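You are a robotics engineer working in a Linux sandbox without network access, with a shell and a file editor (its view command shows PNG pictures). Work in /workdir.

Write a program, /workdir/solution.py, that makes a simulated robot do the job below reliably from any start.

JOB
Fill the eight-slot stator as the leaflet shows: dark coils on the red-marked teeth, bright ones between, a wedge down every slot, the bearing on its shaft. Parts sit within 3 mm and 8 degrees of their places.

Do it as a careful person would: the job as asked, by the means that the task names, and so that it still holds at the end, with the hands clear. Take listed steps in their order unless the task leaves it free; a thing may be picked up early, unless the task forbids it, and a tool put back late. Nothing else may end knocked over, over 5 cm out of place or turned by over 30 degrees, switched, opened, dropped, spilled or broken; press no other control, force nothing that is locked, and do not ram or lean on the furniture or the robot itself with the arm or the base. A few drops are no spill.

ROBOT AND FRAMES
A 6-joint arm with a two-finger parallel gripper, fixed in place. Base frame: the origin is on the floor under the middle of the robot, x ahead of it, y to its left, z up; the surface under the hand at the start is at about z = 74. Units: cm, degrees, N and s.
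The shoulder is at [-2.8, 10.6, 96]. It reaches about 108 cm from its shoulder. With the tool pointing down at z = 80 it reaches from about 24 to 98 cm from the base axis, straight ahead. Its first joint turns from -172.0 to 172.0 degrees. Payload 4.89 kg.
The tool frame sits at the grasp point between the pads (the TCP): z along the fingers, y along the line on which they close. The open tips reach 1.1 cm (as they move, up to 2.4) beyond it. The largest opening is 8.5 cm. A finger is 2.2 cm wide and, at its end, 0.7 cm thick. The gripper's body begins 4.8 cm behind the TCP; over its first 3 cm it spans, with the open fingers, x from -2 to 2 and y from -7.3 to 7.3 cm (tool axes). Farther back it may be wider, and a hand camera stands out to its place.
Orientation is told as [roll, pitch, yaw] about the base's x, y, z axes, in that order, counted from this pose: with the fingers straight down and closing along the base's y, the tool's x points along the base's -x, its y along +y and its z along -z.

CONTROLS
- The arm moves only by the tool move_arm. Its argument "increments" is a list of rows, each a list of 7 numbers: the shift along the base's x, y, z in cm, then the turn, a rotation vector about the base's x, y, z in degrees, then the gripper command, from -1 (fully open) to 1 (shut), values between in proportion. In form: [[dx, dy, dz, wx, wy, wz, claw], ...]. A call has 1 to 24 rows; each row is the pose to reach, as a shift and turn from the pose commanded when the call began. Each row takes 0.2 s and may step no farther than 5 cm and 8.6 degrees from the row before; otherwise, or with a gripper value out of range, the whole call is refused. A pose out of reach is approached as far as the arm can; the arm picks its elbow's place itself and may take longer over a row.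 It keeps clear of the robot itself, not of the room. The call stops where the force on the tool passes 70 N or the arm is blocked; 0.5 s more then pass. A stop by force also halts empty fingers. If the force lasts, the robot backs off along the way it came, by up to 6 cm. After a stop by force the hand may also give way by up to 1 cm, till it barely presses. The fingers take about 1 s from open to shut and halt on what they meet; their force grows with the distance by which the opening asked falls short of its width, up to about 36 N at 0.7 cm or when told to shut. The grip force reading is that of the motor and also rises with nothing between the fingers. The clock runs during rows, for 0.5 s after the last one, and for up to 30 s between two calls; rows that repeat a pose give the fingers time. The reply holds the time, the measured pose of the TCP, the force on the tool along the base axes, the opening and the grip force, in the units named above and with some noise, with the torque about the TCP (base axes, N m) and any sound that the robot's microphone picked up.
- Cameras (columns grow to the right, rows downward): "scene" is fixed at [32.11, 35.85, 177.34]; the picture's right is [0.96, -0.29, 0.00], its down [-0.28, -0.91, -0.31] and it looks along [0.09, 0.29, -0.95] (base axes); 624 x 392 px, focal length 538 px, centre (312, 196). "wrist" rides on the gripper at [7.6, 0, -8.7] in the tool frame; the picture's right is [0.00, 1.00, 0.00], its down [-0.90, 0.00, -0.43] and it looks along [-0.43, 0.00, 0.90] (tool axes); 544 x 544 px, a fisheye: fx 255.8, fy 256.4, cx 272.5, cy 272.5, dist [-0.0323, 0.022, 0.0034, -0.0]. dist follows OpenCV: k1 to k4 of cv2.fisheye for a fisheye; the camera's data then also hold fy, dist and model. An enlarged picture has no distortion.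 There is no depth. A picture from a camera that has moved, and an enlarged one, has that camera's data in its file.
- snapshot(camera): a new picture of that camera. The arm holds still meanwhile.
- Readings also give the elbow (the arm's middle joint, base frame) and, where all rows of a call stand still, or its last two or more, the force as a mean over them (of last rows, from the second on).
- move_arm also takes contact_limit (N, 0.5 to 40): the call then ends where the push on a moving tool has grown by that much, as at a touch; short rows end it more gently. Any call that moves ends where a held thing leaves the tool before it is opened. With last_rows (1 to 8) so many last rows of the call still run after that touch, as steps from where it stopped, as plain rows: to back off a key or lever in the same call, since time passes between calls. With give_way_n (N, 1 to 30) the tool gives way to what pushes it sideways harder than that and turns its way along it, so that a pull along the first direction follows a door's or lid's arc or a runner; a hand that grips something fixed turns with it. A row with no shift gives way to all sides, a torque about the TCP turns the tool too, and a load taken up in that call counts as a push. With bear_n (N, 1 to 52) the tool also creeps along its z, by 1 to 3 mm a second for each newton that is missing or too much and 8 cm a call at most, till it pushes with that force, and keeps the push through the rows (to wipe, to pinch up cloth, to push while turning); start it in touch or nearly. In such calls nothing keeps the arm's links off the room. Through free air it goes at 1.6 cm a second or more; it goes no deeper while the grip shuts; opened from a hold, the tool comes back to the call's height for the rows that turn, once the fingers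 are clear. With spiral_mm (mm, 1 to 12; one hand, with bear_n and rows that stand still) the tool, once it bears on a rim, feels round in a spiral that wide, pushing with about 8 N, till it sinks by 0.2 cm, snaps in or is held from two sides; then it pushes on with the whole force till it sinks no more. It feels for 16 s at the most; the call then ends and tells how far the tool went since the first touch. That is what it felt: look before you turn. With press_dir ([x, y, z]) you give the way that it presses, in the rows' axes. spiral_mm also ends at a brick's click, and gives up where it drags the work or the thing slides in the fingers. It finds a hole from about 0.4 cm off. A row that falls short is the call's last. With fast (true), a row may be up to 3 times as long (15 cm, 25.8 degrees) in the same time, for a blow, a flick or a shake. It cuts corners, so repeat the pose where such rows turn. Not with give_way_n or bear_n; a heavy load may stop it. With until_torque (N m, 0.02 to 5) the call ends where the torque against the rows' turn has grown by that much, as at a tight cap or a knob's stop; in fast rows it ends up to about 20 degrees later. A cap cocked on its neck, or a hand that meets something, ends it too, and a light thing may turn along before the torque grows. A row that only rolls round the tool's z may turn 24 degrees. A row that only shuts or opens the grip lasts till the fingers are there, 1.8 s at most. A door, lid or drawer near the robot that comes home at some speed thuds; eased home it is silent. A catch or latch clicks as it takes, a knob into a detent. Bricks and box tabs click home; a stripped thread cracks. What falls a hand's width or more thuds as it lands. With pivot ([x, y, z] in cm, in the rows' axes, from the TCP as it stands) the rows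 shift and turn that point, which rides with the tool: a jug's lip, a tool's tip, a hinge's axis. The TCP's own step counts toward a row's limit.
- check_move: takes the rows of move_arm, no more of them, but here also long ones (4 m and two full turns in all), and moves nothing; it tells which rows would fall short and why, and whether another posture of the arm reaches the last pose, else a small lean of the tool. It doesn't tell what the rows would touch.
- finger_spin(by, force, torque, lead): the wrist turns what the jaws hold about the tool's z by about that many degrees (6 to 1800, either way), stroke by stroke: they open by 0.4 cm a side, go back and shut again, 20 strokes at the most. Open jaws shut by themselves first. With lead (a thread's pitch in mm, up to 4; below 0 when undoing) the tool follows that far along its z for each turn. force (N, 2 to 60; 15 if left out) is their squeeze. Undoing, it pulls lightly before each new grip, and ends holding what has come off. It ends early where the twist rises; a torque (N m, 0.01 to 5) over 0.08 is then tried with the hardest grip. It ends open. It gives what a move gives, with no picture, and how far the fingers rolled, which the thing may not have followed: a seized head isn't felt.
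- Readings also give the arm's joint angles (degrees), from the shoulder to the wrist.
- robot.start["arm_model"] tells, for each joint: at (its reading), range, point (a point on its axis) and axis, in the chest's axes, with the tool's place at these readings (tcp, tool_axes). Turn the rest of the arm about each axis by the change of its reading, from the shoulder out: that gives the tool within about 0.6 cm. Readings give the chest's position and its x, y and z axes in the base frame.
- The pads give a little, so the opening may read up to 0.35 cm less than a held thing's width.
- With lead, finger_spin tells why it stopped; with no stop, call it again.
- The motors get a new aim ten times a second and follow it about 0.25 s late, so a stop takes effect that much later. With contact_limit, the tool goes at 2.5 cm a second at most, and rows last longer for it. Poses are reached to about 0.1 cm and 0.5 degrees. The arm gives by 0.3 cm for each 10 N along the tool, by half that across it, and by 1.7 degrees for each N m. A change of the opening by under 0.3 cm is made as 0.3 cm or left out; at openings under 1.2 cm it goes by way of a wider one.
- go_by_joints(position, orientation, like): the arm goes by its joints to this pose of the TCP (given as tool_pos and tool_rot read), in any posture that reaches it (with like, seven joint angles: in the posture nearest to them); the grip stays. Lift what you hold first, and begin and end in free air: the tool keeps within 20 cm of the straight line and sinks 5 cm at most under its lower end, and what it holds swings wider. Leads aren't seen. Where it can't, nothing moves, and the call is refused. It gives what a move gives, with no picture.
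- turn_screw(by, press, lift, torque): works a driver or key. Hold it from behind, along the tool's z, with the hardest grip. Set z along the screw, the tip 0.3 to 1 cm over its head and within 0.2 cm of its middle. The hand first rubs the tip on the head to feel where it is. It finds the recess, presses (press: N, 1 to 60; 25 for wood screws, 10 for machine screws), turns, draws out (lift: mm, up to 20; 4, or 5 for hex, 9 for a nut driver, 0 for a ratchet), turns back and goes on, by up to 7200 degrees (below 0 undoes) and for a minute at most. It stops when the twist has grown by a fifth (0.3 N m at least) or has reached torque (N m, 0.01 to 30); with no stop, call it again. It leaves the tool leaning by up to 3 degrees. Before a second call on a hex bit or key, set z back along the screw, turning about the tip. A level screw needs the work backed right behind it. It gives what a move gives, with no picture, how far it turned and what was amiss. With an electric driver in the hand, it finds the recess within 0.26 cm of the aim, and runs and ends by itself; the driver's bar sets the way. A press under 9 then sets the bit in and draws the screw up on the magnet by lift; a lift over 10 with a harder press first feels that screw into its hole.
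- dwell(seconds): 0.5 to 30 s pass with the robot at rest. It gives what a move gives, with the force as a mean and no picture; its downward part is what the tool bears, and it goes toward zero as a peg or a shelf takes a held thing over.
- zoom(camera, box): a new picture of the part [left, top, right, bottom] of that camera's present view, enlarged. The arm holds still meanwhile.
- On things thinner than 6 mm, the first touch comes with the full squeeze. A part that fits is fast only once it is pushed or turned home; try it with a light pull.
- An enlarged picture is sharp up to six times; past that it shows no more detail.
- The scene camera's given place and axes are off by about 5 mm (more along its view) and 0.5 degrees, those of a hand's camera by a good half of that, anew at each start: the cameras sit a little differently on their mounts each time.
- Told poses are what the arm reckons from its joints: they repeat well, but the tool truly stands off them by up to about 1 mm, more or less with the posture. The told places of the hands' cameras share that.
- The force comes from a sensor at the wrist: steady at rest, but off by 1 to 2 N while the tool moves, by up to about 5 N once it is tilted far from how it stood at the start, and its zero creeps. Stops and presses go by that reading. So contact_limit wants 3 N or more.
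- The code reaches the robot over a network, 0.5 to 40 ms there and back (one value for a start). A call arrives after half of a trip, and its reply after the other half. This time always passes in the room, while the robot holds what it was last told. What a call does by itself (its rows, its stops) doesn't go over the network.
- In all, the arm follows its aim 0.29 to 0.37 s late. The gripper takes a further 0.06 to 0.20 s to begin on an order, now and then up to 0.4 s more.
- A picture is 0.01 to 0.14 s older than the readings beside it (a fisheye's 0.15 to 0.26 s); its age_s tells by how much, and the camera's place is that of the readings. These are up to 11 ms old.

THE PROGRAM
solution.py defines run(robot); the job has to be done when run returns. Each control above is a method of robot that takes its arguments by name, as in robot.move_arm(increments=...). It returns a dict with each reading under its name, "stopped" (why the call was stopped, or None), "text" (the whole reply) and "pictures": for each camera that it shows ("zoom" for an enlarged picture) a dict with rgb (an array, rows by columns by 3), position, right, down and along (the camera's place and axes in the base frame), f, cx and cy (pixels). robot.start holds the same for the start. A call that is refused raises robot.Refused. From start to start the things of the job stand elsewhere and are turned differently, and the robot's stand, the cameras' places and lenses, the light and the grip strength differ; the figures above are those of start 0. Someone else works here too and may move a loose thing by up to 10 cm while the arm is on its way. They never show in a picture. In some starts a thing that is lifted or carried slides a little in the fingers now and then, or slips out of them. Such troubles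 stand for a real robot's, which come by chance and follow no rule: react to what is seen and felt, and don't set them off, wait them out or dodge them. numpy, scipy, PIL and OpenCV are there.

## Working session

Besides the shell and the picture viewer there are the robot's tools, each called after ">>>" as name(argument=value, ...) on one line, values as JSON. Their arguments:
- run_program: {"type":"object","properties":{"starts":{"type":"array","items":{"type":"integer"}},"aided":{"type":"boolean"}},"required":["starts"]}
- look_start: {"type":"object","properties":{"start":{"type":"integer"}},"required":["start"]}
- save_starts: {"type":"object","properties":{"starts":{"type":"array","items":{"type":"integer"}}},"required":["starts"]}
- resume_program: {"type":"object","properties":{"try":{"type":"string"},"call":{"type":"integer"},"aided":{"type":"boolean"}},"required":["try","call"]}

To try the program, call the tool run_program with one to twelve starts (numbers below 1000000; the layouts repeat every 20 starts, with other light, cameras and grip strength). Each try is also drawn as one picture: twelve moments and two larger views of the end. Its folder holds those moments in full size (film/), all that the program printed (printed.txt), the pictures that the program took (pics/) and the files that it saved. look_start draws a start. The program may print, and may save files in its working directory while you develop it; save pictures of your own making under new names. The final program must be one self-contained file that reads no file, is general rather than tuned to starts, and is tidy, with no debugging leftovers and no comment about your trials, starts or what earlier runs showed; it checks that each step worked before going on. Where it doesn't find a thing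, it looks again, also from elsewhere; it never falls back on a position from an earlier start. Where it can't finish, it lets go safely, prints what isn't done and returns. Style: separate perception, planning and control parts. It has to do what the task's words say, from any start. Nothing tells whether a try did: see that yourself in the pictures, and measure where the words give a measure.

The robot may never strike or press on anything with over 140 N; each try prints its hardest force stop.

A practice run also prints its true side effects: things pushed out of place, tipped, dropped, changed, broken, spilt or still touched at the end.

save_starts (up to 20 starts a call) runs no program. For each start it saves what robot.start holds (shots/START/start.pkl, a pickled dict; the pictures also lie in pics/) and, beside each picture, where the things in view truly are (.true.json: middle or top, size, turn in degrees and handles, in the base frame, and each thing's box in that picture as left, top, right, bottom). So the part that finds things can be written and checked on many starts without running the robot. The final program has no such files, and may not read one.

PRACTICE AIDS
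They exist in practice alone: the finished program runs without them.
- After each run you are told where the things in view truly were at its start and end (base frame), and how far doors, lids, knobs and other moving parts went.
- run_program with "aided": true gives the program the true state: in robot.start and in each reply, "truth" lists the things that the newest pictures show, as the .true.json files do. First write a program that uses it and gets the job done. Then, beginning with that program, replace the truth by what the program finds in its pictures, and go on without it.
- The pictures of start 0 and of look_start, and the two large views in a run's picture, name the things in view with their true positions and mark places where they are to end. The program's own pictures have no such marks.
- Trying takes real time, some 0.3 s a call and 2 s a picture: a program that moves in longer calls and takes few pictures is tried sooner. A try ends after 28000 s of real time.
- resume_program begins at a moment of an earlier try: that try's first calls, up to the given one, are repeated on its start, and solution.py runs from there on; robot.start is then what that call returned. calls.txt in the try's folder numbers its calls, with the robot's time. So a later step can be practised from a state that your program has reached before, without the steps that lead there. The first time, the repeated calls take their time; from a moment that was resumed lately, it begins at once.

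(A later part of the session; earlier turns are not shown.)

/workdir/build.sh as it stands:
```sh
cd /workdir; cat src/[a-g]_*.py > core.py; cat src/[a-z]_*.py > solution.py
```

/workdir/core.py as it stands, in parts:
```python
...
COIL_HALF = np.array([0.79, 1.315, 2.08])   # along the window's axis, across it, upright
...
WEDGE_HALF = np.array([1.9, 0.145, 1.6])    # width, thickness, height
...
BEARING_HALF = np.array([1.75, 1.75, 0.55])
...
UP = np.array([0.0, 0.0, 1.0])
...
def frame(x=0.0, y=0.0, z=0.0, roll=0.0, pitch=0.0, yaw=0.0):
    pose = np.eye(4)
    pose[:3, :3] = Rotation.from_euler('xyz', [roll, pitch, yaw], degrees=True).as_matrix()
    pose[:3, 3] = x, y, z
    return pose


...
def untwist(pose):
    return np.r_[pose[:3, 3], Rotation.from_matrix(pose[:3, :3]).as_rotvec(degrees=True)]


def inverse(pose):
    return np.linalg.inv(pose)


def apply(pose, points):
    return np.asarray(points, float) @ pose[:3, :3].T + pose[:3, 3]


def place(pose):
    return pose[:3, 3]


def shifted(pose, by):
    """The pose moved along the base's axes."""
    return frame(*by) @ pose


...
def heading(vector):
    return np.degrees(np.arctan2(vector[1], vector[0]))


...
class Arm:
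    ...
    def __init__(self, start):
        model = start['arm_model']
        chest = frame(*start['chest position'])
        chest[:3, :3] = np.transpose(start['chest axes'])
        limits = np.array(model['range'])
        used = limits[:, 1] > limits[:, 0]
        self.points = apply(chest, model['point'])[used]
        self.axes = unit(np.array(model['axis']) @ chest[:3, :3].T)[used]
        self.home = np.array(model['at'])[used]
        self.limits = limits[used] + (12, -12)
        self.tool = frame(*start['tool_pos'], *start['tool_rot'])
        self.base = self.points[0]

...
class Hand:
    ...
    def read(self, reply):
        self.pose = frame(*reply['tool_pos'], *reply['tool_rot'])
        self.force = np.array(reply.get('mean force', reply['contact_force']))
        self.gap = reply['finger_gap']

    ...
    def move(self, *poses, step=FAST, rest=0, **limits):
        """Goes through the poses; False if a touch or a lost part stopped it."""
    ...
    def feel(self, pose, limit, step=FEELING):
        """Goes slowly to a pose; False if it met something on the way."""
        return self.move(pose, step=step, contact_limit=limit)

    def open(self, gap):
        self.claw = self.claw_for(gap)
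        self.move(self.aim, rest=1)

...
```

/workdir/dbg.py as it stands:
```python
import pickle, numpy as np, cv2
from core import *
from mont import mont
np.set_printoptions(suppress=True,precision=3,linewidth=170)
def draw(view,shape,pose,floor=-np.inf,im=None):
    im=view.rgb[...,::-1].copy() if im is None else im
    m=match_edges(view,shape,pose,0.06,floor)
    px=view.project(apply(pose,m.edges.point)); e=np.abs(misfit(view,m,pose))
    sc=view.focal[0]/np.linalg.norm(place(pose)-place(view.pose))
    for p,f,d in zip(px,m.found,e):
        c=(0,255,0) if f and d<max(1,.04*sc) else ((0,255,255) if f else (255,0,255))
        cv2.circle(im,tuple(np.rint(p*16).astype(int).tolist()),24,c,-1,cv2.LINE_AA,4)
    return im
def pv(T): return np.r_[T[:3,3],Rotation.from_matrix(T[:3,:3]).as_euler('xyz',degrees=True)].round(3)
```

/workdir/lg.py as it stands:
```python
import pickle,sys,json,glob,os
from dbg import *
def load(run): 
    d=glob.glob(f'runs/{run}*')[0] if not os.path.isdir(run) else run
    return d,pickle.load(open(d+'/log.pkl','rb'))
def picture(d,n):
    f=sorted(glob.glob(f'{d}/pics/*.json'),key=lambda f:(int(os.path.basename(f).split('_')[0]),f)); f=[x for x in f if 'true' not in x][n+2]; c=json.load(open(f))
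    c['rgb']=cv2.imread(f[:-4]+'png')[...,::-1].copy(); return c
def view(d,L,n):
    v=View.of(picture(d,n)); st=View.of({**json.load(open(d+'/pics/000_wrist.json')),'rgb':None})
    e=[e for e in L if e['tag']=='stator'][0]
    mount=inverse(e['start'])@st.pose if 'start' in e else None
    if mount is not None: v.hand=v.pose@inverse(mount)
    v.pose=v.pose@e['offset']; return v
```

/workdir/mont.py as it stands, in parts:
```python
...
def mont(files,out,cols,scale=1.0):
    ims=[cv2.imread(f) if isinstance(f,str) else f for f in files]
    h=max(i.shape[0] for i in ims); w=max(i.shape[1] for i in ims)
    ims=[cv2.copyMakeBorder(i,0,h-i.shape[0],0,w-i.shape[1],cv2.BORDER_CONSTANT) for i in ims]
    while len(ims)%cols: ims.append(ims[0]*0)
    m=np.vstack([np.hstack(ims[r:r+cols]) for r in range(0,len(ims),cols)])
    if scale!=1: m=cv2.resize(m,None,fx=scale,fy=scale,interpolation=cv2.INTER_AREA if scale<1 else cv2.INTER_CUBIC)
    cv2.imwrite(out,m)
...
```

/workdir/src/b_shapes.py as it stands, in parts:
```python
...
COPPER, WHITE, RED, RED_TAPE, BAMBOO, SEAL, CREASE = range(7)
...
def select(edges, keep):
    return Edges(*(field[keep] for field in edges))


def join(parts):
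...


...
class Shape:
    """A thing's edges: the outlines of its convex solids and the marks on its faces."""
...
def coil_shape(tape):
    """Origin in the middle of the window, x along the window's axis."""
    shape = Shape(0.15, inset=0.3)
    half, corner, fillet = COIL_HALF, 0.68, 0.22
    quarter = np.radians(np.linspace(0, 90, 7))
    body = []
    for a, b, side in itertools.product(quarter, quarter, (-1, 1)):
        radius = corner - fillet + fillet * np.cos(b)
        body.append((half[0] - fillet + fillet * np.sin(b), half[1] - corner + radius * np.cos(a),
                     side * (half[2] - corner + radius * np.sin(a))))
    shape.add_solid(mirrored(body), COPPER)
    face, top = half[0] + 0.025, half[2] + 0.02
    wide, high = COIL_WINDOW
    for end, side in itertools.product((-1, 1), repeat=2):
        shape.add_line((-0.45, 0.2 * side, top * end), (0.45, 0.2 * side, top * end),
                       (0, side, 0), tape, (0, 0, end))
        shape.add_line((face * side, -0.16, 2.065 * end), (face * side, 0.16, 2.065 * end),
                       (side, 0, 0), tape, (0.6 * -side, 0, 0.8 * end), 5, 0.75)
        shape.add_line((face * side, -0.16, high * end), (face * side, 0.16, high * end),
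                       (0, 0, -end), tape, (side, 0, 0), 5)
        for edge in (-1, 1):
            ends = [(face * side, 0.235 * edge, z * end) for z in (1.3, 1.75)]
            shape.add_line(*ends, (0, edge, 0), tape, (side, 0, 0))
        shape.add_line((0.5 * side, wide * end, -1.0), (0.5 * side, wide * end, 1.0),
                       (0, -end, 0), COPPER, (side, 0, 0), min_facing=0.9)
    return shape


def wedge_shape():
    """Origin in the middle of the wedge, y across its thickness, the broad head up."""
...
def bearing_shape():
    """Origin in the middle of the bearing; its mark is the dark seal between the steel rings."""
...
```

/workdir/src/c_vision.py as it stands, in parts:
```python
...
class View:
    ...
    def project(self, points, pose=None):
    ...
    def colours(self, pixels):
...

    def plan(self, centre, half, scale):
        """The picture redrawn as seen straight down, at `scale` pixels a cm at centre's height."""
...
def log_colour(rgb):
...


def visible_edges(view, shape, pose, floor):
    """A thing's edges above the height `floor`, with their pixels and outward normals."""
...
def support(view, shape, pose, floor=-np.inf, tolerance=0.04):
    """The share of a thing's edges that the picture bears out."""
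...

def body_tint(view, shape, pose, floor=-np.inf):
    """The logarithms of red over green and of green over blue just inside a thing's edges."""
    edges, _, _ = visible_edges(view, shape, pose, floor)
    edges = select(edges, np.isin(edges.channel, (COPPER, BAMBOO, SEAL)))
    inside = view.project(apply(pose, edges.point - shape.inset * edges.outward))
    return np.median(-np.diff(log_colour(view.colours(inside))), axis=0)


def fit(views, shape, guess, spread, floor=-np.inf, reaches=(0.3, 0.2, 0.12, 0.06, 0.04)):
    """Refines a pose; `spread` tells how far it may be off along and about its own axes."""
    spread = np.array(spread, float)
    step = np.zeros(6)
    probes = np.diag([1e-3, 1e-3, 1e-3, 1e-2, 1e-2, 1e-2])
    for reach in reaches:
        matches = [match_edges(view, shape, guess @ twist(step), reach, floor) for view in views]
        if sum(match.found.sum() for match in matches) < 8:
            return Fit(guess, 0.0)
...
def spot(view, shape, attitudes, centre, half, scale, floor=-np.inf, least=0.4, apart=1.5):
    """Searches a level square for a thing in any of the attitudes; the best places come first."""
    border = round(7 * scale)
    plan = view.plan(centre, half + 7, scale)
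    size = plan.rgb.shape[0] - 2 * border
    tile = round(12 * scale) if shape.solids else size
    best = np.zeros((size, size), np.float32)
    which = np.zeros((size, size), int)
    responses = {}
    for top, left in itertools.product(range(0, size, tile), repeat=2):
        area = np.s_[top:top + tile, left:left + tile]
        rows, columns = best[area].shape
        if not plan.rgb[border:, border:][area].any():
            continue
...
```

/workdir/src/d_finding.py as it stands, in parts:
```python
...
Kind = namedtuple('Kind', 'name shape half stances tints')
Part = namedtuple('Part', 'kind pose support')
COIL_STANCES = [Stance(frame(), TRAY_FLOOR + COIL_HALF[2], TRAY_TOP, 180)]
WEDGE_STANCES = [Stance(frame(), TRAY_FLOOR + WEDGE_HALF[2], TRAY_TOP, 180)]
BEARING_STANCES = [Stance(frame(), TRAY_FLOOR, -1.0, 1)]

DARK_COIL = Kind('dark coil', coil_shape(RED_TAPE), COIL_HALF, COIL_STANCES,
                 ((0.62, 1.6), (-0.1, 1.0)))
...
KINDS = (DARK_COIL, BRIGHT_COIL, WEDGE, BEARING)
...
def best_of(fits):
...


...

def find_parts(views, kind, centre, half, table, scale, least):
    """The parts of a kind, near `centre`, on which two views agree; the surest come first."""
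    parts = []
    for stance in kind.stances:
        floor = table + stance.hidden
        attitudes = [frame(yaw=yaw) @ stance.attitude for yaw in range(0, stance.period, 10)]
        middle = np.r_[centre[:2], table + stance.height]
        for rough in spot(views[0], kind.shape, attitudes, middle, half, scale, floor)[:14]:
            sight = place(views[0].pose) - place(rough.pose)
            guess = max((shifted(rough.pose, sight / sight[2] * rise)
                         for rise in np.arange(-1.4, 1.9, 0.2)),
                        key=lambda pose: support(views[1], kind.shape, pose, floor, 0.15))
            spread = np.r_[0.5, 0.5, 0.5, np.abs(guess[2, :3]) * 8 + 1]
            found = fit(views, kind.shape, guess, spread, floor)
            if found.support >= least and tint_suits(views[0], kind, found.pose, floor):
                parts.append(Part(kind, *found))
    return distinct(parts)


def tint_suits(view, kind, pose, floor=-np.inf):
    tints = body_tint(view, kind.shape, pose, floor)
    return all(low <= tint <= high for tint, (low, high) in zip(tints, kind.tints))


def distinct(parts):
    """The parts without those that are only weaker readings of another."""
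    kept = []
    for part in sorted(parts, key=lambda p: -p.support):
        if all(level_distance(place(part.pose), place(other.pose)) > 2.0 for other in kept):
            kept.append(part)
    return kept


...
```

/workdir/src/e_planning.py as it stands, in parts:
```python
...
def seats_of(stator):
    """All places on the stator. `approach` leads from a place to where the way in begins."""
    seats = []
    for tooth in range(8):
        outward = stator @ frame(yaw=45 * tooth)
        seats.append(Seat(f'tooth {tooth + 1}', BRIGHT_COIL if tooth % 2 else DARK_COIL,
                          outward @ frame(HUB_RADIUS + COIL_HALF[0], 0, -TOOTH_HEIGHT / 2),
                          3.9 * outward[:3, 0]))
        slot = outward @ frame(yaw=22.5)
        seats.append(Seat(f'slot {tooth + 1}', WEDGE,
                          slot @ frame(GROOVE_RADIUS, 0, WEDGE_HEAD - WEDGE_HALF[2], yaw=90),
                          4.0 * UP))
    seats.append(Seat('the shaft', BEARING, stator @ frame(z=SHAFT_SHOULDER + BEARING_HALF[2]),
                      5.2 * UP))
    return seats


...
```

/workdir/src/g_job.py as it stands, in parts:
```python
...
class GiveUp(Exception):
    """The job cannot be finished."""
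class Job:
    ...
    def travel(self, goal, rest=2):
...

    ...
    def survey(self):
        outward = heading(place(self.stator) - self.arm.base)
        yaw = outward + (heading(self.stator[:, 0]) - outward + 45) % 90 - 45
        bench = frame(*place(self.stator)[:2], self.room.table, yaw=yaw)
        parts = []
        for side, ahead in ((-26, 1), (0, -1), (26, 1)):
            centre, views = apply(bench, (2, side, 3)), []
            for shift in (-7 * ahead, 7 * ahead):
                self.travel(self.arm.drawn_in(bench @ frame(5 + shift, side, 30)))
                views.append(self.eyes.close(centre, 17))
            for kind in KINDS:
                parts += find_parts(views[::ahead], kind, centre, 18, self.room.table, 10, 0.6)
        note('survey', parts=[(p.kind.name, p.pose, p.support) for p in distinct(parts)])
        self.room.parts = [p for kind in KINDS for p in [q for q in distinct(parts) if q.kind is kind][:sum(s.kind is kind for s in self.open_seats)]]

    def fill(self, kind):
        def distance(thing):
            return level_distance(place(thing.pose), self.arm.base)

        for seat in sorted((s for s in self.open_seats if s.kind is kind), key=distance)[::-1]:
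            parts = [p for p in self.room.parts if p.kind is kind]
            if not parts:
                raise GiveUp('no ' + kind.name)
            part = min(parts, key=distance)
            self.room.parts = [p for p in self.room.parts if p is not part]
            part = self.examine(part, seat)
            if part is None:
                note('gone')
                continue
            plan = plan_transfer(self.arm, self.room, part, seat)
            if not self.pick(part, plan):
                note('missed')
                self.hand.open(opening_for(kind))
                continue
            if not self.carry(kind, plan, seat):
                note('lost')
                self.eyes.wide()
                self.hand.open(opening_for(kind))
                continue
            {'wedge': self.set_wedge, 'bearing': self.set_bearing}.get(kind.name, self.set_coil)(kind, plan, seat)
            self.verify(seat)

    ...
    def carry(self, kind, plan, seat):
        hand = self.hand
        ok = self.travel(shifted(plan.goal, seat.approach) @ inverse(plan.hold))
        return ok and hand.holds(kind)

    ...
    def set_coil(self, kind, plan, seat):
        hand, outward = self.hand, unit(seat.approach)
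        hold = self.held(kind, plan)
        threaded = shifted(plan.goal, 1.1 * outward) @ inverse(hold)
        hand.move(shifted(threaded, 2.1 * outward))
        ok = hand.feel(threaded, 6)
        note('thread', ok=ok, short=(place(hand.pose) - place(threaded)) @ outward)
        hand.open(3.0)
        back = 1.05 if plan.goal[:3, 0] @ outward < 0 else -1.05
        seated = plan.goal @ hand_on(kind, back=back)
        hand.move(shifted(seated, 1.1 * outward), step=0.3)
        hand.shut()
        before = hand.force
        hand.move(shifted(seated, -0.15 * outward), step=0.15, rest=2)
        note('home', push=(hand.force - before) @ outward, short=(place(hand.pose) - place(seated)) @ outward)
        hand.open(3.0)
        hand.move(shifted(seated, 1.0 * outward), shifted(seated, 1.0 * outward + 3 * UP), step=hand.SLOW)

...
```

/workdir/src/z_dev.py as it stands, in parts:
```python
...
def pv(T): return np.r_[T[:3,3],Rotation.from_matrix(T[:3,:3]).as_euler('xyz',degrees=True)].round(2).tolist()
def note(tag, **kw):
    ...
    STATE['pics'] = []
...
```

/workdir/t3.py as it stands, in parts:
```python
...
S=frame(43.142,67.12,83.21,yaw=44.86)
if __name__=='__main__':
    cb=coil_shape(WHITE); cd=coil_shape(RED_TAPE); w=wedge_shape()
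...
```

View /workdir/pics/m.png

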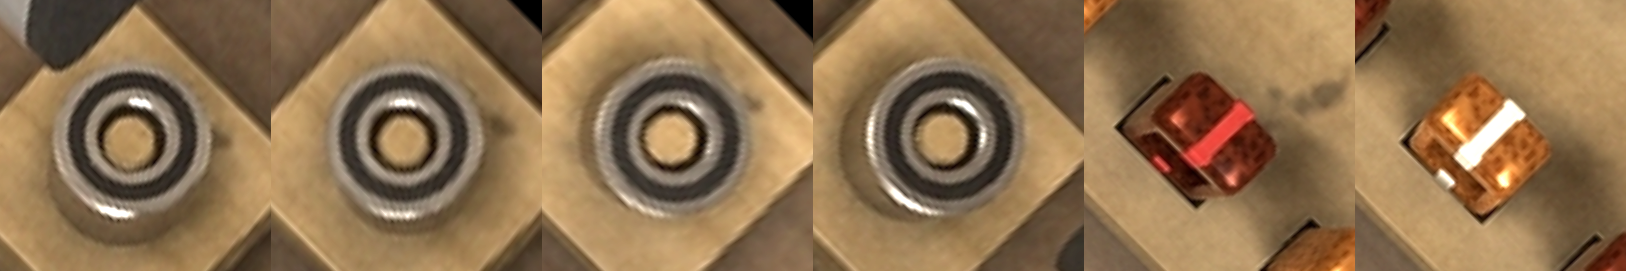

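```bash
cd /workdir && python3 - <<'EOF'
p='src/c_vision.py'; s=open(p).read()
a=s.index("def body_tint"); b=s.index("def fit(views")
s=s[:a]+'''def tint(view, shape, pose, channel, floor=-np.inf):
    """The logarithms of red over green and of green over blue just inside some edges."""
    edges, _, _ = visible_edges(view, shape, pose, floor)
    edges = select(edges, edges.channel == channel)
    inside = view.project(apply(pose, edges.point - shape.inset * edges.outward))
    if not len(inside):
        return np.full(2, np.nan)
    return np.median(-np.diff(log_colour(view.colours(inside))), axis=0)


'''+s[b:]
s=s.replace("tile = round(12 * scale) if shape.solids else size","tile = round(9 * scale) if shape.solids else size")
open(p,'w').write(s)
p='src/b_shapes.py'; s=open(p).read()
s=s.replace("Shape(0.15, inset=0.3)","Shape(0.15, inset=0.2)")
open(p,'w').write(s)
p='src/d_finding.py'; s=open(p).read()
a=s.index("DARK_COIL = Kind"); b=s.index("KINDS = ")
s=s[:a]+'''# Tints: for a kind of edge, the ranges of log(red / green) and log(green / blue) inside it.
DARK_COIL = Kind('dark coil', coil_shape(RED_TAPE), COIL_HALF, COIL_STANCES,
                 {COPPER: ((0.45, 1.6), (-0.1, 1.0)), RED_TAPE: ((0.65, 2.0), (-0.4, 0.6))})
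BRIGHT_COIL = Kind('bright coil', coil_shape(WHITE), COIL_HALF, COIL_STANCES,
                   {COPPER: ((0.25, 0.85), (0.3, 1.3)), WHITE: ((-0.2, 0.4), (-0.2, 0.5))})
WEDGE = Kind('wedge', wedge_shape(), WEDGE_HALF, WEDGE_STANCES,
             {BAMBOO: ((-0.1, 0.35), (0.15, 0.8))})
BEARING = Kind('bearing', bearing_shape(), BEARING_HALF, BEARING_STANCES,
               {SEAL: ((-0.3, 0.3), (-0.3, 0.3))})
'''+s[b:]
a=s.index("def find_parts"); b=s.index("def distinct")
s=s[:a]+'''def find_parts(views, kind, centre, half, table, scale, least):
    """The parts of a kind, near `centre`, on which two views agree; the surest come first."""
    parts, shape = [], kind.shape
    for stance in kind.stances:
        floor = table + stance.hidden
        coarse, fine = ([frame(yaw=yaw) @ stance.attitude for yaw in range(0, stance.period, step)]
                        for step in (12, 5))
        middle = np.r_[centre[:2], table + stance.height]
        for hint in spot(views[0], shape, coarse, middle, half, scale, floor)[:16]:
            rough = best_of(spot(views[0], shape, fine, place(hint.pose), 0.8, 16, floor))
            if rough is None:
                continue
            sight = place(views[0].pose) - place(rough.pose)
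            guess = max((shifted(rough.pose, sight / sight[2] * rise)
                         for rise in np.arange(-1.4, 1.9, 0.2)),
                        key=lambda pose: support(views[1], shape, pose, floor, 0.12))
            found = fit(views, shape, guess, (0.5, 0.5, 0.5, 2, 2, 8), floor)
            if found.support >= least and tints_suit(views[0], kind, found.pose, floor):
                parts.append(Part(kind, *found))
    return distinct(parts)


def tints_suit(view, kind, pose, floor=-np.inf):
    return all(low <= value <= high for channel, ranges in kind.tints.items()
               for value, (low, high) in zip(tint(view, kind.shape, pose, channel, floor), ranges))


'''+s[b:]
open(p,'w').write(s)
p='src/g_job.py'; s=open(p).read()
s=s.replace("centre, 18, self.room.table, 10, 0.6)","centre, 24, self.room.table, 10, 0.6)")
open(p,'w').write(s)
EOF
sh build.sh; cat > t6.py <<'EOF'
from lg import *
import time
d,L=load(sys.argv[1]); S=[e for e in L if e['tag']=='stator'][0]['pose']; table=S[2,3]-9.3
outward=heading(place(S)-(6,0,0)); K=frame(*place(S),yaw=outward + (heading(S[:, 0]) - outward + 45) % 90 - 45)
for ns,side in (((6,7),-26),((9,8),0),((10,11),26)):
    views=[view(d,L,n) for n in ns]
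    for kind in KINDS:
        t=time.time(); P=find_parts(views,kind,apply(K,(2,side,0)),24,table,10,.5)
        print(side,kind.name,round(time.time()-t,1),[(*pv(inverse(K)@p.pose)[[0,1,2]].round(1).tolist(),round(p.support,2),*np.concatenate([tint(views[0],kind.shape,p.pose,c,table+kind.stances[0].hidden) for c in kind.tints]).astype(float).round(1).tolist()) for p in P])
ims=[]
for e in L:
    if e['tag']=='held' and len(ims)<3:
        v=view(d,L,e['pics'][-1]); ims.append(draw(v,DARK_COIL.shape,v.hand@frame(0,-.03,-1.96)))
mont(ims,'pics/m.png',2,1.2)
EOF
python3 t6.py 013_start0
```

```text
-26 dark coil 1.5 []
-26 bright coil 1.3 []
-26 wedge 4.7 [(5.5, -31.0, -6.5, 1.0, 0.2, 0.4), (5.5, -21.0, -6.6, 1.0, 0.2, 0.4), (5.5, -26.0, -6.5, 0.99, 0.2, 0.4), (5.5, -16.0, -6.6, 0.99, 0.2, 0.4), (-1.5, -26.0, -6.5, 0.88, 0.2, 0.4), (-1.5, -21.0, -6.6, 0.87, 0.2, 0.4), (-1.5, -31.0, -6.5, 0.87, 0.1, 0.3), (-1.5, -16.0, -6.6, 0.86, 0.2, 0.4), (1.6, -33.7, -8.1, 0.64, 0.3, 0.3), (0.3, -14.1, -6.0, 0.53, 0.3, 0.4)]
-26 bearing 0.3 [(15.0, -12.5, -7.6, 0.9, 0.1, 0.1)]
0 dark coil 1.9 [(5.5, 15.9, -5.8, 0.83, 0.7, 0.5, 1.1, 0.1)]
0 bright coil 2.0 [(-1.5, 15.9, -5.9, 0.78, 0.5, 0.7, 0.1, 0.1)]
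0 wedge 4.7 [(5.5, -16.0, -6.5, 1.0, 0.2, 0.4), (-1.5, -16.0, -6.5, 0.9, 0.2, 0.4), (13.7, -14.7, -8.2, 0.6, 0.2, 0.3), (6.4, 13.9, -6.1, 0.58, 0.2, 0.4)]
0 bearing 0.4 [(14.9, -12.5, -7.5, 0.81, 0.1, 0.1)]
26 dark coil 2.7 [(-1.5, 21.0, -6.0, 0.92, 0.7, 0.5, 1.1, 0.1), (5.7, 26.0, -6.0, 0.92, 0.7, 0.5, 1.1, 0.1), (5.6, 16.0, -6.0, 0.91, 0.7, 0.5, 1.1, 0.1), (-1.5, 31.0, -6.0, 0.9, 0.7, 0.4, 1.1, 0.1)]
26 bright coil 2.6 [(5.6, 31.0, -5.9, 0.84, 0.5, 0.7, 0.1, 0.1), (-1.5, 16.1, -5.9, 0.84, 0.5, 0.7, 0.1, 0.1), (5.5, 21.1, -5.7, 0.78, 0.5, 0.7, 0.1, 0.1), (-1.4, 26.0, -6.0, 0.75, 0.5, 0.7, 0.1, 0.1)]
26 wedge 4.7 [(6.4, 19.2, -5.9, 0.69, 0.2, 0.4)]
26 bearing 0.7 []
```

View /workdir/pics/m.png

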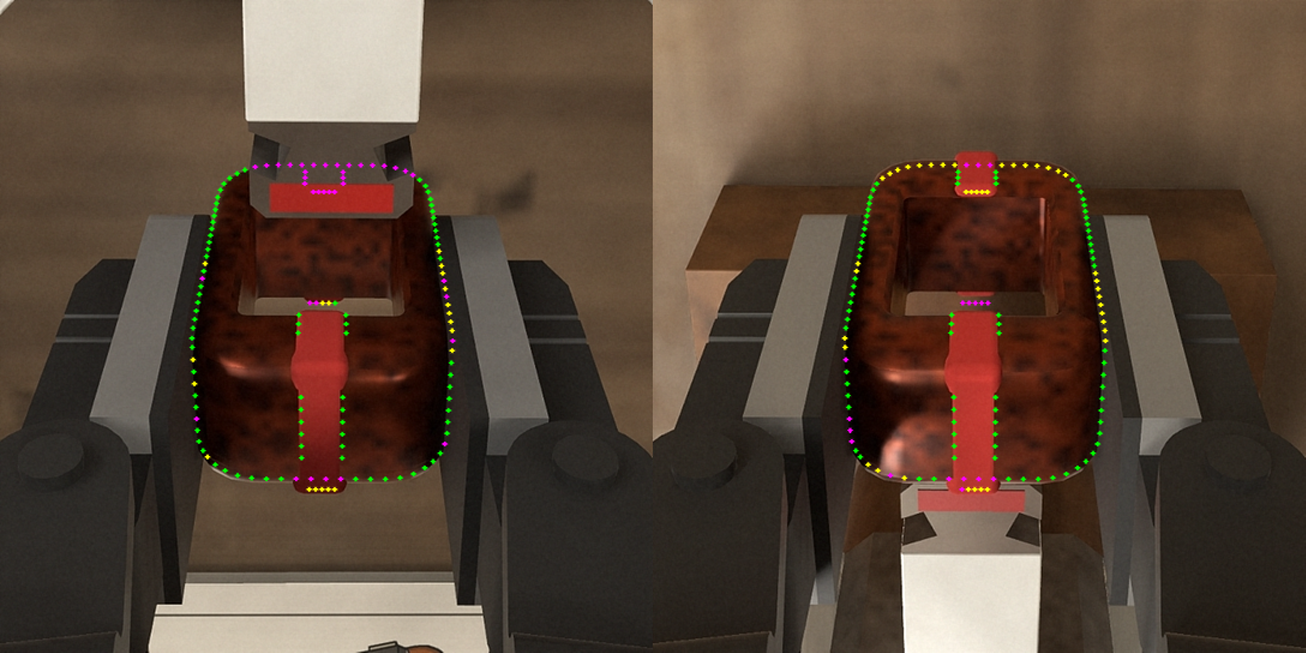

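```bash
cd /workdir && python3 - <<'EOF'
from lg import *
d,L=load('013_start0')
for e in L:
    if e['tag']=='held':
        v=view(d,L,e['pics'][-1]); P=place(v.hand@e['hold'])
        for t in e['truth']:
            if np.linalg.norm(t['centre']-P)<2: print(t, apply(inverse(v.hand),t['centre']),pv(v.hand))
        for sp in (0.01,2,6):
            f=fit([v],DARK_COIL.shape,v.hand@e['hold'],(0.3, 0.05, 0.3, 0.5, sp, 0.5),reaches=(0.2,0.15, 0.1, 0.06, 0.04)); print(pv(inverse(v.hand)@f.pose),f.support)
ims=[]
for e in L:
    if e['tag']=='examine':
        for n in e['pics']:
            v=view(d,L,n); ims.append(draw(v,DARK_COIL.shape,e['found'][0][0],76.2)[100:450,100:450])
mont(ims,'pics/m.png',4,1.15)
EOF
```

```text
{'name': 'dark running coil', 'centre': [52.5, 62.3, 82.1], 'size': [1.6, 2.6, 4.4], 'yaw': 45.0, 'tilt': 1, 'foot_top_z': [79.9, 84.3]} [ 0.116  0.054 -2.007] [52.456 62.185 84.107 -0.109  0.097 45.25 ]
[ 0.166 -0.042 -2.084  0.264 -0.     0.096] 0.6314637161513892
[ 0.138 -0.04  -2.108  0.332  1.937  0.03 ] 0.6913129855642605
[ 0.146 -0.041 -2.123  0.332  2.064  0.011] 0.691230263377571
{'name': 'dark running coil', 'centre': [41.0, 62.2, 82.2], 'size': [1.6, 2.6, 4.4], 'yaw': -45.0, 'tilt': 2, 'foot_top_z': [80.0, 84.4]} [-0.068 -0.029 -1.932] [ 41.073  62.181  84.132  -0.258  -0.095 -44.715]
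[ 0.083 -0.042 -1.989  0.045  0.     0.136] 0.7712087729511954
[ 0.065 -0.039 -2.042  0.101  3.241  0.182] 0.8167950222542627
[ 0.071 -0.041 -2.053  0.086  3.372  0.092] 0.8221182625561027
```

View /workdir/pics/m.png

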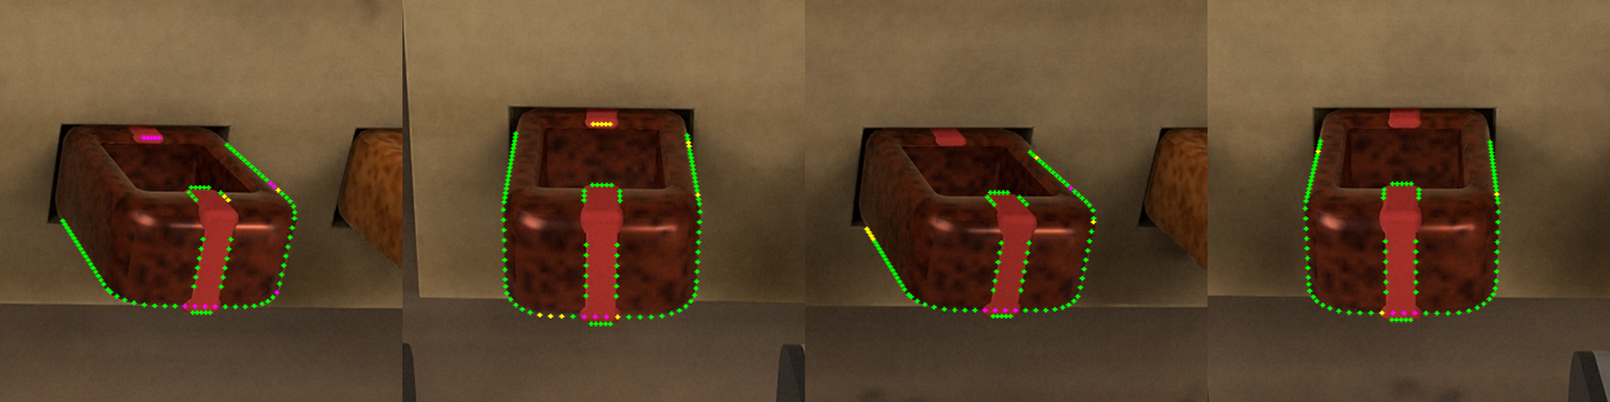

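```bash
cd /workdir && python3 - <<'EOF'
p='src/d_finding.py'; s=open(p).read()
s=s.replace("(0.5, 0.5, 0.5, 2, 2, 8), floor)","(0.5, 0.5, 0.5, 0.3, 0.3, 8), floor)")
open(p,'w').write(s)
p='src/e_planning.py'; s=open(p).read()
s=s.replace("3.9 * outward[:3, 0]))","3.6 * outward[:3, 0]))")
open(p,'w').write(s)
p='src/g_job.py'; s=open(p).read()
s=s.replace("ok = self.travel(shifted(plan.goal, seat.approach) @ inverse(plan.hold))","ok = self.travel(shifted(plan.goal, seat.approach + 3.0 * UP * ('coil' in kind.name)) @ inverse(plan.hold))")
s=s.replace("hand.move(shifted(threaded, 2.1 * outward))","hand.move(shifted(threaded, 2.5 * outward), step=1.5)")
s=s.replace("ok = hand.feel(threaded, 6)","ok = hand.feel(threaded, 6, step=0.125)")
s=s.replace("""            if part is None:
                note('gone')
                continue
""","""            if part is None:
                note('gone')
                self.survey()
                continue
""")
s=s.replace("""            if not parts:
                raise GiveUp('no ' + kind.name)""","""            if not parts:
                note('gone')
                continue""")
open(p,'w').write(s)
EOF
sh build.sh
```

```text
(no output)
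```

>>> run_program(starts=[0,1,5], aided=true)

```text
start 0: the program ran to its end; ended at 591 s after 335 calls; force stops 0; side effects: none; picture: runs/014_start0/film.png
truly, at the start (base frame, cm): dark running coil middle [23.7, 77.4, 77.4], turned 45.0 degrees; broad bamboo wedge middle [56.9, 44.2, 76.8], turned 45.0 degrees; bright starting coil middle [28.6, 82.4, 77.4], turned 45.0 degrees; broad bamboo wedge middle [60.5, 40.7, 76.8], turned 45.0 degrees; dark running coil middle [32.2, 78.8, 77.4], turned 45.0 degrees; broad bamboo wedge middle [64.0, 37.1, 76.8], turned 45.0 degrees; bright starting coil middle [27.2, 73.9, 77.4], turned 45.0 degrees; broad bamboo wedge middle [67.5, 33.6, 76.8], turned 45.0 degrees; dark running coil middle [30.8, 70.4, 77.4], turned 45.0 degrees; broad bamboo wedge middle [61.9, 49.1, 76.8], turned 45.0 degrees; bright starting coil middle [35.7, 75.3, 77.4], turned 45.0 degrees; broad bamboo wedge middle [65.4, 45.6, 76.8], turned 45.0 degrees; dark running coil middle [39.2, 71.8, 77.4], turned 45.0 degrees; broad bamboo wedge middle [68.9, 42.1, 76.8], turned 45.0 degrees; bright starting coil middle [34.3, 66.8, 77.4], turned 45.0 degrees; broad bamboo wedge middle [72.5, 38.5, 76.8], turned 45.0 degrees
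truly, at the end (base frame, cm): dark running coil middle [49.6, 53.5, 82.1], turned -45.0 degrees; broad bamboo wedge middle [48.7, 61.5, 82.8], turned 67.0 degrees; bright starting coil middle [46.7, 52.3, 82.1], turned 90.0 degrees; broad bamboo wedge middle [51.6, 58.6, 82.8], turned 22.0 degrees; dark running coil middle [43.7, 53.6, 82.1], turned 44.0 degrees; broad bamboo wedge middle [44.6, 61.5, 82.8], turned 112.0 degrees; bright starting coil middle [50.9, 56.4, 82.1], turned 0.0 degrees; broad bamboo wedge middle [51.7, 54.4, 82.8], turned -22.0 degrees; dark running coil middle [49.6, 59.6, 82.1], turned 45.0 degrees; broad bamboo wedge middle [41.6, 58.6, 82.8], turned -23.0 degrees; bright starting coil middle [42.5, 56.5, 82.1], turned 0.0 degrees; broad bamboo wedge middle [48.7, 51.5, 82.8], turned 112.0 degrees; dark running coil middle [43.6, 59.6, 82.1], turned -50.0 degrees; broad bamboo wedge middle [61.1, 43.7, 76.4], turned -10.0 degrees; bright starting coil middle [46.7, 60.8, 82.1], turned 91.0 degrees; broad bamboo wedge middle [44.6, 51.5, 82.8], turned 67.0 degrees
real 587 calls 335 events [(237, 'event', 'stopped in row 16: the force on the tool'), (253, 'event', 'stopped in row 20: the force on the tool'), (299, 'event', 'stopped in row 8: the held thing left th'), (299, 'lost', 'None'), (331, 'event', 'stopped in row 17: the force on the tool')]

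start 1: the program ran to its end; ended at 624 s after 342 calls; force stops 0; side effects: none; picture: runs/014_start1/film.png
truly, at the start (base frame, cm): dark running coil middle [13.1, 88.0, 77.4], turned 45.0 degrees; broad bamboo wedge middle [46.3, 54.8, 76.8], turned 45.0 degrees; bright starting coil middle [18.0, 93.0, 77.4], turned 45.0 degrees; broad bamboo wedge middle [49.9, 51.3, 76.8], turned 45.0 degrees; dark running coil middle [21.6, 89.4, 77.4], turned 45.0 degrees; broad bamboo wedge middle [53.4, 47.7, 76.8], turned 45.0 degrees; bright starting coil middle [16.6, 84.5, 77.4], turned 45.0 degrees; broad bamboo wedge middle [56.9, 44.2, 76.8], turned 45.0 degrees; dark running coil middle [20.2, 81.0, 77.4], turned 45.0 degrees; broad bamboo wedge middle [51.3, 59.8, 76.8], turned 45.0 degrees; bright starting coil middle [25.1, 85.9, 77.4], turned 45.0 degrees; broad bamboo wedge middle [54.8, 56.2, 76.8], turned 45.0 degrees; dark running coil middle [28.6, 82.4, 77.4], turned 45.0 degrees; broad bamboo wedge middle [58.3, 52.7, 76.8], turned 45.0 degrees; bright starting coil middle [23.7, 77.4, 77.4], turned 45.0 degrees; broad bamboo wedge middle [61.9, 49.1, 76.8], turned 45.0 degrees
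truly, at the end (base frame, cm): dark running coil middle [39.1, 64.2, 82.1], turned -43.0 degrees; broad bamboo wedge middle [41.1, 65.1, 82.8], turned -22.0 degrees; bright starting coil middle [36.0, 63.0, 82.1], turned 91.0 degrees; broad bamboo wedge middle [41.0, 69.3, 82.8], turned 23.0 degrees; dark running coil middle [33.1, 64.2, 82.1], turned 46.0 degrees; broad bamboo wedge middle [38.1, 72.2, 82.8], turned 68.0 degrees; bright starting coil middle [40.3, 67.3, 82.1], turned 1.0 degrees; broad bamboo wedge middle [33.9, 72.2, 82.8], turned 114.0 degrees; dark running coil middle [39.0, 70.3, 82.1], turned 48.0 degrees; broad bamboo wedge middle [34.1, 62.1, 82.8], turned 68.0 degrees; bright starting coil middle [31.8, 67.1, 82.1], turned 1.0 degrees; broad bamboo wedge middle [38.2, 62.2, 82.8], turned 113.0 degrees; dark running coil middle [33.0, 70.1, 82.1], turned -45.0 degrees; broad bamboo wedge middle [30.9, 69.2, 82.8], turned 158.0 degrees; bright starting coil middle [35.9, 71.4, 82.1], turned 91.0 degrees; broad bamboo wedge middle [31.1, 65.0, 82.8], turned 23.0 degrees
real 616 calls 342 events [(239, 'event', 'stopped in row 19: the force on the tool'), (271, 'event', 'stopped in row 19: the force on the tool'), (338, 'event', 'stopped in row 12: the force on the tool')]

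start 5: the program ran to its end; ended at 618 s after 341 calls; force stops 0; side effects: none; picture: runs/014_start5/film.png
truly, at the start (base frame, cm): dark running coil middle [56.5, 53.0, 77.4], turned 0.0 degrees; broad bamboo wedge middle [56.5, 6.0, 76.8], turned 0.0 degrees; bright starting coil middle [63.5, 53.0, 77.4], turned 0.0 degrees; broad bamboo wedge middle [56.5, 1.0, 76.8], turned 0.0 degrees; dark running coil middle [63.5, 48.0, 77.4], turned 0.0 degrees; broad bamboo wedge middle [56.5, -4.0, 76.8], turned 0.0 degrees; bright starting coil middle [56.5, 48.0, 77.4], turned 0.0 degrees; broad bamboo wedge middle [56.5, -9.0, 76.8], turned 0.0 degrees; dark running coil middle [56.5, 43.0, 77.4], turned 0.0 degrees; broad bamboo wedge middle [63.5, 6.0, 76.8], turned 0.0 degrees; bright starting coil middle [63.5, 43.0, 77.4], turned 0.0 degrees; broad bamboo wedge middle [63.5, 1.0, 76.8], turned 0.0 degrees; dark running coil middle [63.5, 38.0, 77.4], turned 0.0 degrees; broad bamboo wedge middle [63.5, -4.0, 76.8], turned 0.0 degrees; bright starting coil middle [56.5, 38.0, 77.4], turned 0.0 degrees; broad bamboo wedge middle [63.5, -9.0, 76.8], turned 0.0 degrees
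truly, at the end (base frame, cm): dark running coil middle [58.1, 17.8, 82.1], turned -88.0 degrees; broad bamboo wedge middle [60.0, 27.0, 82.8], turned 69.0 degrees; bright starting coil middle [55.0, 19.0, 82.1], turned 46.0 degrees; broad bamboo wedge middle [63.0, 24.1, 82.8], turned 23.0 degrees; dark running coil middle [53.8, 22.0, 82.1], turned 1.0 degrees; broad bamboo wedge middle [63.0, 19.9, 82.8], turned -21.0 degrees; bright starting coil middle [61.0, 19.1, 82.1], turned -44.0 degrees; broad bamboo wedge middle [60.1, 17.0, 82.8], turned 113.0 degrees; dark running coil middle [62.2, 22.1, 82.1], turned 1.0 degrees; broad bamboo wedge middle [52.9, 24.0, 82.8], turned -21.0 degrees; bright starting coil middle [55.0, 24.9, 82.1], turned -44.0 degrees; broad bamboo wedge middle [55.8, 27.0, 82.8], turned 113.0 degrees; dark running coil middle [58.0, 26.2, 82.1], turned -90.0 degrees; broad bamboo wedge middle [56.0, 17.0, 82.8], turned 69.0 degrees; bright starting coil middle [60.9, 25.0, 82.1], turned 46.0 degrees; broad bamboo wedge middle [52.9, 19.8, 82.8], turned 23.0 degrees
real 635 calls 341 events [(255, 'event', 'stopped in row 20: the force on the tool'), (337, 'event', 'stopped in row 12: the force on the tool')]
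```

```bash
cd /workdir; cat > rep.py <<'EOF'
from lg import *
def f3(T,idx=range(6)): return ' '.join(f'{x:.2f}' if i<3 else f'{x:.1f}' for i,x in enumerate(pv(T)) if i in idx)
def report(run,tags=None):
    d,L=load(run); S=None; line=''
    for e in L:
        t=e['tag']
        if t=='stator': S=e['pose']
        if tags and t not in tags: continue
        if t=='stator': line+=f"S {f3(S)} off {untwist(e['offset']).round(2)} err {e['error']:.2f} {np.round(e['s'],2)}"
        elif t=='survey': line+='\nsurvey '+' '.join(f'{n[0:2]}{s:.2f}' for n,p,s in e['parts'])
        elif t=='examine': line+=f"\n{e['kind'][:2]} p{e['pics'][-1]} "+(f"{e['found'][0][1]:.2f}" if e['found'] else 'NONE')
        elif t=='grip': line+=f" |g{'' if e['ok'] else ' STOP'} {e['reply']['finger_gap']} F{np.linalg.norm(e['reply'].get('mean force',0)):.0f}"
        elif t=='held':
            tr=[x for x in e['truth'] or [] if np.linalg.norm(np.array(x['centre'])-e['reply']['tool_pos'])<4 and x['centre'][2]>83.5]
            line+=f" |h {f3(inverse(e['hold'])@e['found'],(0,1,2,4))} s{e['s']:.2f} t{tr[0]['tilt'] if tr else '?'}"
        elif t=='verify': line+=f" |v {f3(e['off'])} s{e['s']:.2f}"
        elif t=='event': line+=f" |EV{e['call']} {str(e['stopped'])[11:30]} F{e['reply']['contact_force']}"
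        else: line+=f" |{t} "+' '.join(f'{v:.2f}' if isinstance(v,float) else str(v)[:30] for k,v in e.items() if k not in('tag','call','pics','truth','reply') and v is not True)
    print(line)
if __name__=='__main__': report(sys.argv[1],sys.argv[2:])
EOF
python3 rep.py 014_start0; python3 rep.py 014_start1 | tail -9;  python3 rep.py 014_start5 | tail -9; python3 -c "
from lg import *
d,L=load('014_start0')
for e in L:
    if e['tag']=='event' and e['call'] in (237,299): print(e['text'][:700])"
```

```text
S 46.74 56.51 83.24 0.0 0.0 45.0 off [ 0.1   0.26  0.09  0.08 -0.07 -0.09] err 0.21 [0.87 0.96 0.9  0.88 0.94 0.98]
survey we1.00 we1.00 we0.99 we0.99 da0.92 da0.91 da0.91 da0.90 we0.89 we0.88 we0.88 be0.88 we0.85 br0.82 br0.78 br0.78 br0.77 we0.64 we0.64 we0.64
da p13 0.81 |g 2.64 F0 |h 0.05 -0.04 -0.11 1.2 s0.82 t1 |thread -0.00 |home 6.90 0.05 |v 0.02 -0.07 -0.10 0.6 -2.0 -0.4 s0.54
da p17 0.86 |g 2.64 F0 |h 0.08 -0.04 -0.04 0.8 s0.78 t1 |thread 0.01 |home 5.46 0.02 |v 0.01 0.01 -0.16 -0.2 -0.7 0.1 s0.67
da p21 0.84 |g 2.64 F0 |h 0.16 -0.05 -0.05 1.5 s0.81 t0 |thread 0.08 |home 1.91 -0.06 |v 0.07 -0.03 -0.11 0.3 -1.5 0.1 s0.55
da p25 0.89 |g 2.64 F0 |h 0.12 -0.04 -0.03 1.4 s0.78 t1 |thread -0.00 |home 2.77 -0.04 |v 0.05 0.08 -0.13 0.0 0.5 -0.5 s0.67
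br p29 0.90 |g 2.64 F1 |h -0.05 -0.04 -0.07 -1.5 s0.79 t0 |thread -0.04 |home 2.86 -0.16 |v 0.04 -0.00 -0.10 0.0 -1.0 0.1 s0.57
br p33 0.89 |g 2.64 F1 |h 0.10 -0.04 -0.07 1.1 s0.87 t0 |thread 0.05 |home 3.38 -0.01 |v -0.01 -0.12 -0.11 -0.3 -0.8 -0.4 s0.55
br p37 0.89 |g 2.64 F0 |h 0.07 -0.04 -0.07 1.1 s0.90 t1 |thread 0.02 |home 5.57 -0.03 |v 0.05 0.06 -0.10 -0.1 -0.4 0.2 s0.85
br p41 0.89 |g 2.64 F0 |h 0.07 -0.04 0.04 1.3 s0.88 t1 |thread 0.08 |home 1.00 -0.04 |v 0.08 -0.02 -0.10 0.0 -0.7 -0.2 s0.82
we p45 1.00 |g 0.29 F0 |h -0.05 -0.04 -0.03 -1.0 s0.72 t0 |enter -0.00 |v 0.03 0.03 0.06 -0.3 3.9 -0.1 s1.00
we p49 1.00 |g 0.29 F0 |h -0.07 -0.03 -0.05 -0.6 s0.64 t1 |enter 0.02 |v -0.05 0.04 0.05 0.1 3.6 -0.1 s0.97
we p53 1.00 |g 0.29 F1 |h -0.04 -0.03 -0.12 -1.0 s0.68 t0 |EV237 row 16: the force o F[-0.2, 0.2, 0.3] |enter False 0.93 |v -0.10 0.02 -0.17 -0.3 4.2 0.0 s0.94
we p57 0.99 |g 0.29 F1 |h 0.04 -0.03 0.03 -0.7 s0.70 t1 |EV253 row 20: the force o F[-0.5, 0.0, -0.2] |enter False 0.41 |v -0.09 -0.04 0.08 0.5 4.0 0.6 s1.00
we p61 0.99 |g 0.29 F1 |h 0.07 -0.03 -0.12 -1.0 s0.72 t0 |enter 0.03 |v -0.08 -0.02 0.17 -0.2 1.5 0.0 s0.85
we p65 0.99 |g 0.29 F1 |h 0.01 -0.05 0.06 -1.1 s0.69 t0 |enter 0.06 |v -0.06 -0.02 0.05 -0.4 -3.9 -0.1 s1.00
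we p69 1.00 |g 0.29 F1 |EV299 row 8: the held thi F[-0.1, -0.5, -0.6] |lost 
we p73 0.99 |g 0.29 F0 |h 0.02 -0.05 -0.11 -0.5 s0.70 t1 |enter -0.02 |v 0.01 -0.03 0.07 -0.2 -3.8 -0.3 s0.96
be p77 1.00 |g 3.48 F1 |h 0.16 -0.05 -0.05 -0.2 s1.00 t? |EV331 row 17: the force o F[0.2, 0.1, -0.9] |enter False 2.81 |v 0.04 -0.03 -0.21 0.0 -0.0 0.0 s0.78 |end 
we p45 1.00 |g 0.27 F1 |h 0.11 0.00 -0.12 -1.0 s0.69 t0 |enter -0.03 |v -0.04 -0.01 0.05 -0.1 5.1 0.1 s1.00
we p49 0.93 |g 0.27 F1 |h -0.07 0.04 0.02 -0.6 s0.70 t0 |enter -0.00 |v 0.05 0.05 0.04 -0.1 -4.5 0.3 s1.00
we p53 0.99 |g 0.27 F1 |h 0.15 0.01 -0.10 -1.1 s0.60 t0 |EV239 row 19: the force o F[-0.3, -0.3, 0.7] |enter False 0.57 |v -0.03 -0.02 0.30 0.6 -0.7 -0.1 s0.79
we p57 0.86 |g 0.27 F1 |h -0.07 0.03 0.01 -0.6 s0.57 t0 |enter 0.05 |v -0.01 0.03 0.06 -0.2 -4.7 0.3 s1.00
we p61 0.87 |g 0.27 F1 |h 0.06 0.03 0.07 -1.1 s0.55 t0 |EV271 row 19: the force o F[-0.2, 0.3, 0.4] |enter False 0.54 |v -0.02 -0.10 0.03 -0.0 4.9 -0.0 s1.00
we p65 0.93 |g 0.27 F1 |h 0.00 0.02 0.02 -1.1 s0.59 t0 |enter -0.02 |v 0.15 0.01 0.22 0.1 -3.2 0.3 s0.81
we p69 0.99 |g 0.27 F1 |h 0.07 -0.01 -0.14 -1.2 s0.75 t0 |enter -0.03 |v 0.09 0.01 0.03 -0.2 -4.8 0.7 s0.99
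we p73 0.89 |g 0.27 F1 |h -0.09 0.04 0.26 -0.1 s0.75 t1 |enter 0.15 |v -0.00 -0.02 0.01 0.0 4.4 0.7 s1.00
be p77 1.00 |g 3.35 F1 |h -0.07 0.02 -0.09 -0.6 s1.00 t? |EV338 row 12: the force o F[-0.6, 0.4, -0.5] |enter False 3.59 |v 0.04 0.08 -0.21 0.2 0.2 0.0 s0.76 |end 
we p45 0.87 |g 0.29 F1 |h -0.10 0.07 -0.08 0.2 s0.71 t1 |enter 0.01 |v 0.01 0.08 0.01 -0.2 -4.8 -0.4 s1.00
we p49 0.86 |g 0.29 F1 |h 0.07 0.05 0.07 -1.1 s0.72 t0 |enter 0.03 |v -0.21 -0.08 -0.09 -1.0 4.7 0.7 s0.98
we p53 0.87 |g 0.32 F2 |h -0.01 0.06 -0.10 -1.2 s0.72 t0 |enter 0.01 |v 0.02 0.10 0.04 0.4 -4.7 0.9 s0.93
we p57 0.87 |g 0.29 F1 |h 0.07 0.05 -0.06 -0.3 s0.67 t0 |EV255 row 20: the force o F[0.3, 0.1, -0.1] |enter False 0.43 |v 0.07 0.04 0.03 -0.3 -5.2 0.2 s1.00
we p61 0.81 |g 0.29 F1 |h 0.07 0.06 -0.02 0.5 s0.65 t1 |enter 0.11 |v -0.02 -0.06 0.01 0.0 5.1 0.8 s1.00
we p65 0.84 |g 0.29 F1 |h -0.04 0.06 0.01 -0.9 s0.57 t0 |enter 0.04 |v 0.04 0.05 -0.03 -0.1 -5.0 0.9 s1.00
we p69 0.87 |g 0.32 F1 |h -0.07 0.07 -0.02 -0.1 s0.71 t0 |enter 0.02 |v -0.01 -0.09 -0.00 -0.2 4.8 1.1 s1.00
we p73 0.86 |g 0.29 F1 |h -0.01 0.06 0.01 -0.9 s0.83 t0 |enter 0.06 |v 0.08 -0.02 0.04 0.1 -4.8 0.8 s1.00
be p77 0.81 |g 3.36 F1 |h -0.02 0.08 -0.12 -0.0 s1.00 t? |EV337 row 12: the force o F[0.8, 0.8, 0.3] |enter False 3.69 |v 0.10 0.04 0.17 -1.2 -1.3 0.0 s0.10 |end 
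time_s: 437.1
tool_pos: [44.67, 61.39, 87.87]
tool_rot: [0.2, -0.2, 22.4]
contact_force: [-0.2, 0.2, 0.3]
moment: [0.01, 0.01, 0.0]
finger_gap: 0.29
grasp_force: 30.4
joint angles: [47.1, 37.9, 0.0, 78.6, 116.7, 89.9, 24.7]
elbow: [23.3, 19.61, 129.5]
joints allow a turn about the tool's z of: [150.0, -200.0]
chest position: [-0.01, 0.01, 95.99]
chest axes: [[1.0, 0.0, 0.0], [0.0, 1.0, 0.0], [0.0, 0.0, 1.0]]
stopped in row 16: the force on the tool changed by as much as was asked; the commanded pose now lies on the row's line, as far along as the tool got
time_s: 536.9
tool_pos: [56.06, 47.88, 94.79]
tool_rot: [0.4, -0.2, -55.7]
contact_force: [-0.1, -0.5, -0.6]
moment: [0.07, -0.03, -0.01]
finger_gap: 0.0
grasp_force: 28.9
joint angles: [32.7, 29.9, 0.0, 81.0, 111.3, 90.2, 88.4]
elbow: [23.39, 12.01, 132.9]
joints allow a turn about the tool's z of: [80.0, -260.0]
chest position: [-0.01, 0.01, 95.99]
chest axes: [[1.0, 0.0, 0.0], [0.0, 1.0, 0.0], [0.0, 0.0, 1.0]]
heard: thud
stopped in row 8: the held thing left the tool; the commanded pose is now the measured one
```

```bash
cd /workdir && python3 - <<'EOF'
from lg import *
K={k.name:k for k in KINDS}
ims=[]
for run in ('014_start0','014_start5'):
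    d,L=load(run)
    H=[e for e in L if e['tag']=='held']; Vf=[e for e in L if e['tag']=='verify']
    for e in (H[10],H[-1]):
        v=view(d,L,e['pics'][-1]); ims.append(draw(v,K[e['kind']].shape,v.hand@e['found']))
    for e in (Vf[5],Vf[10],Vf[-1]):
        v=view(d,L,e['pics'][-1]); ims.append(draw(v,K[e['kind']].shape,e['at']@e['off']))
mont(ims,'pics/m.png',5,.62)
EOF
```

```text
(no output)
```

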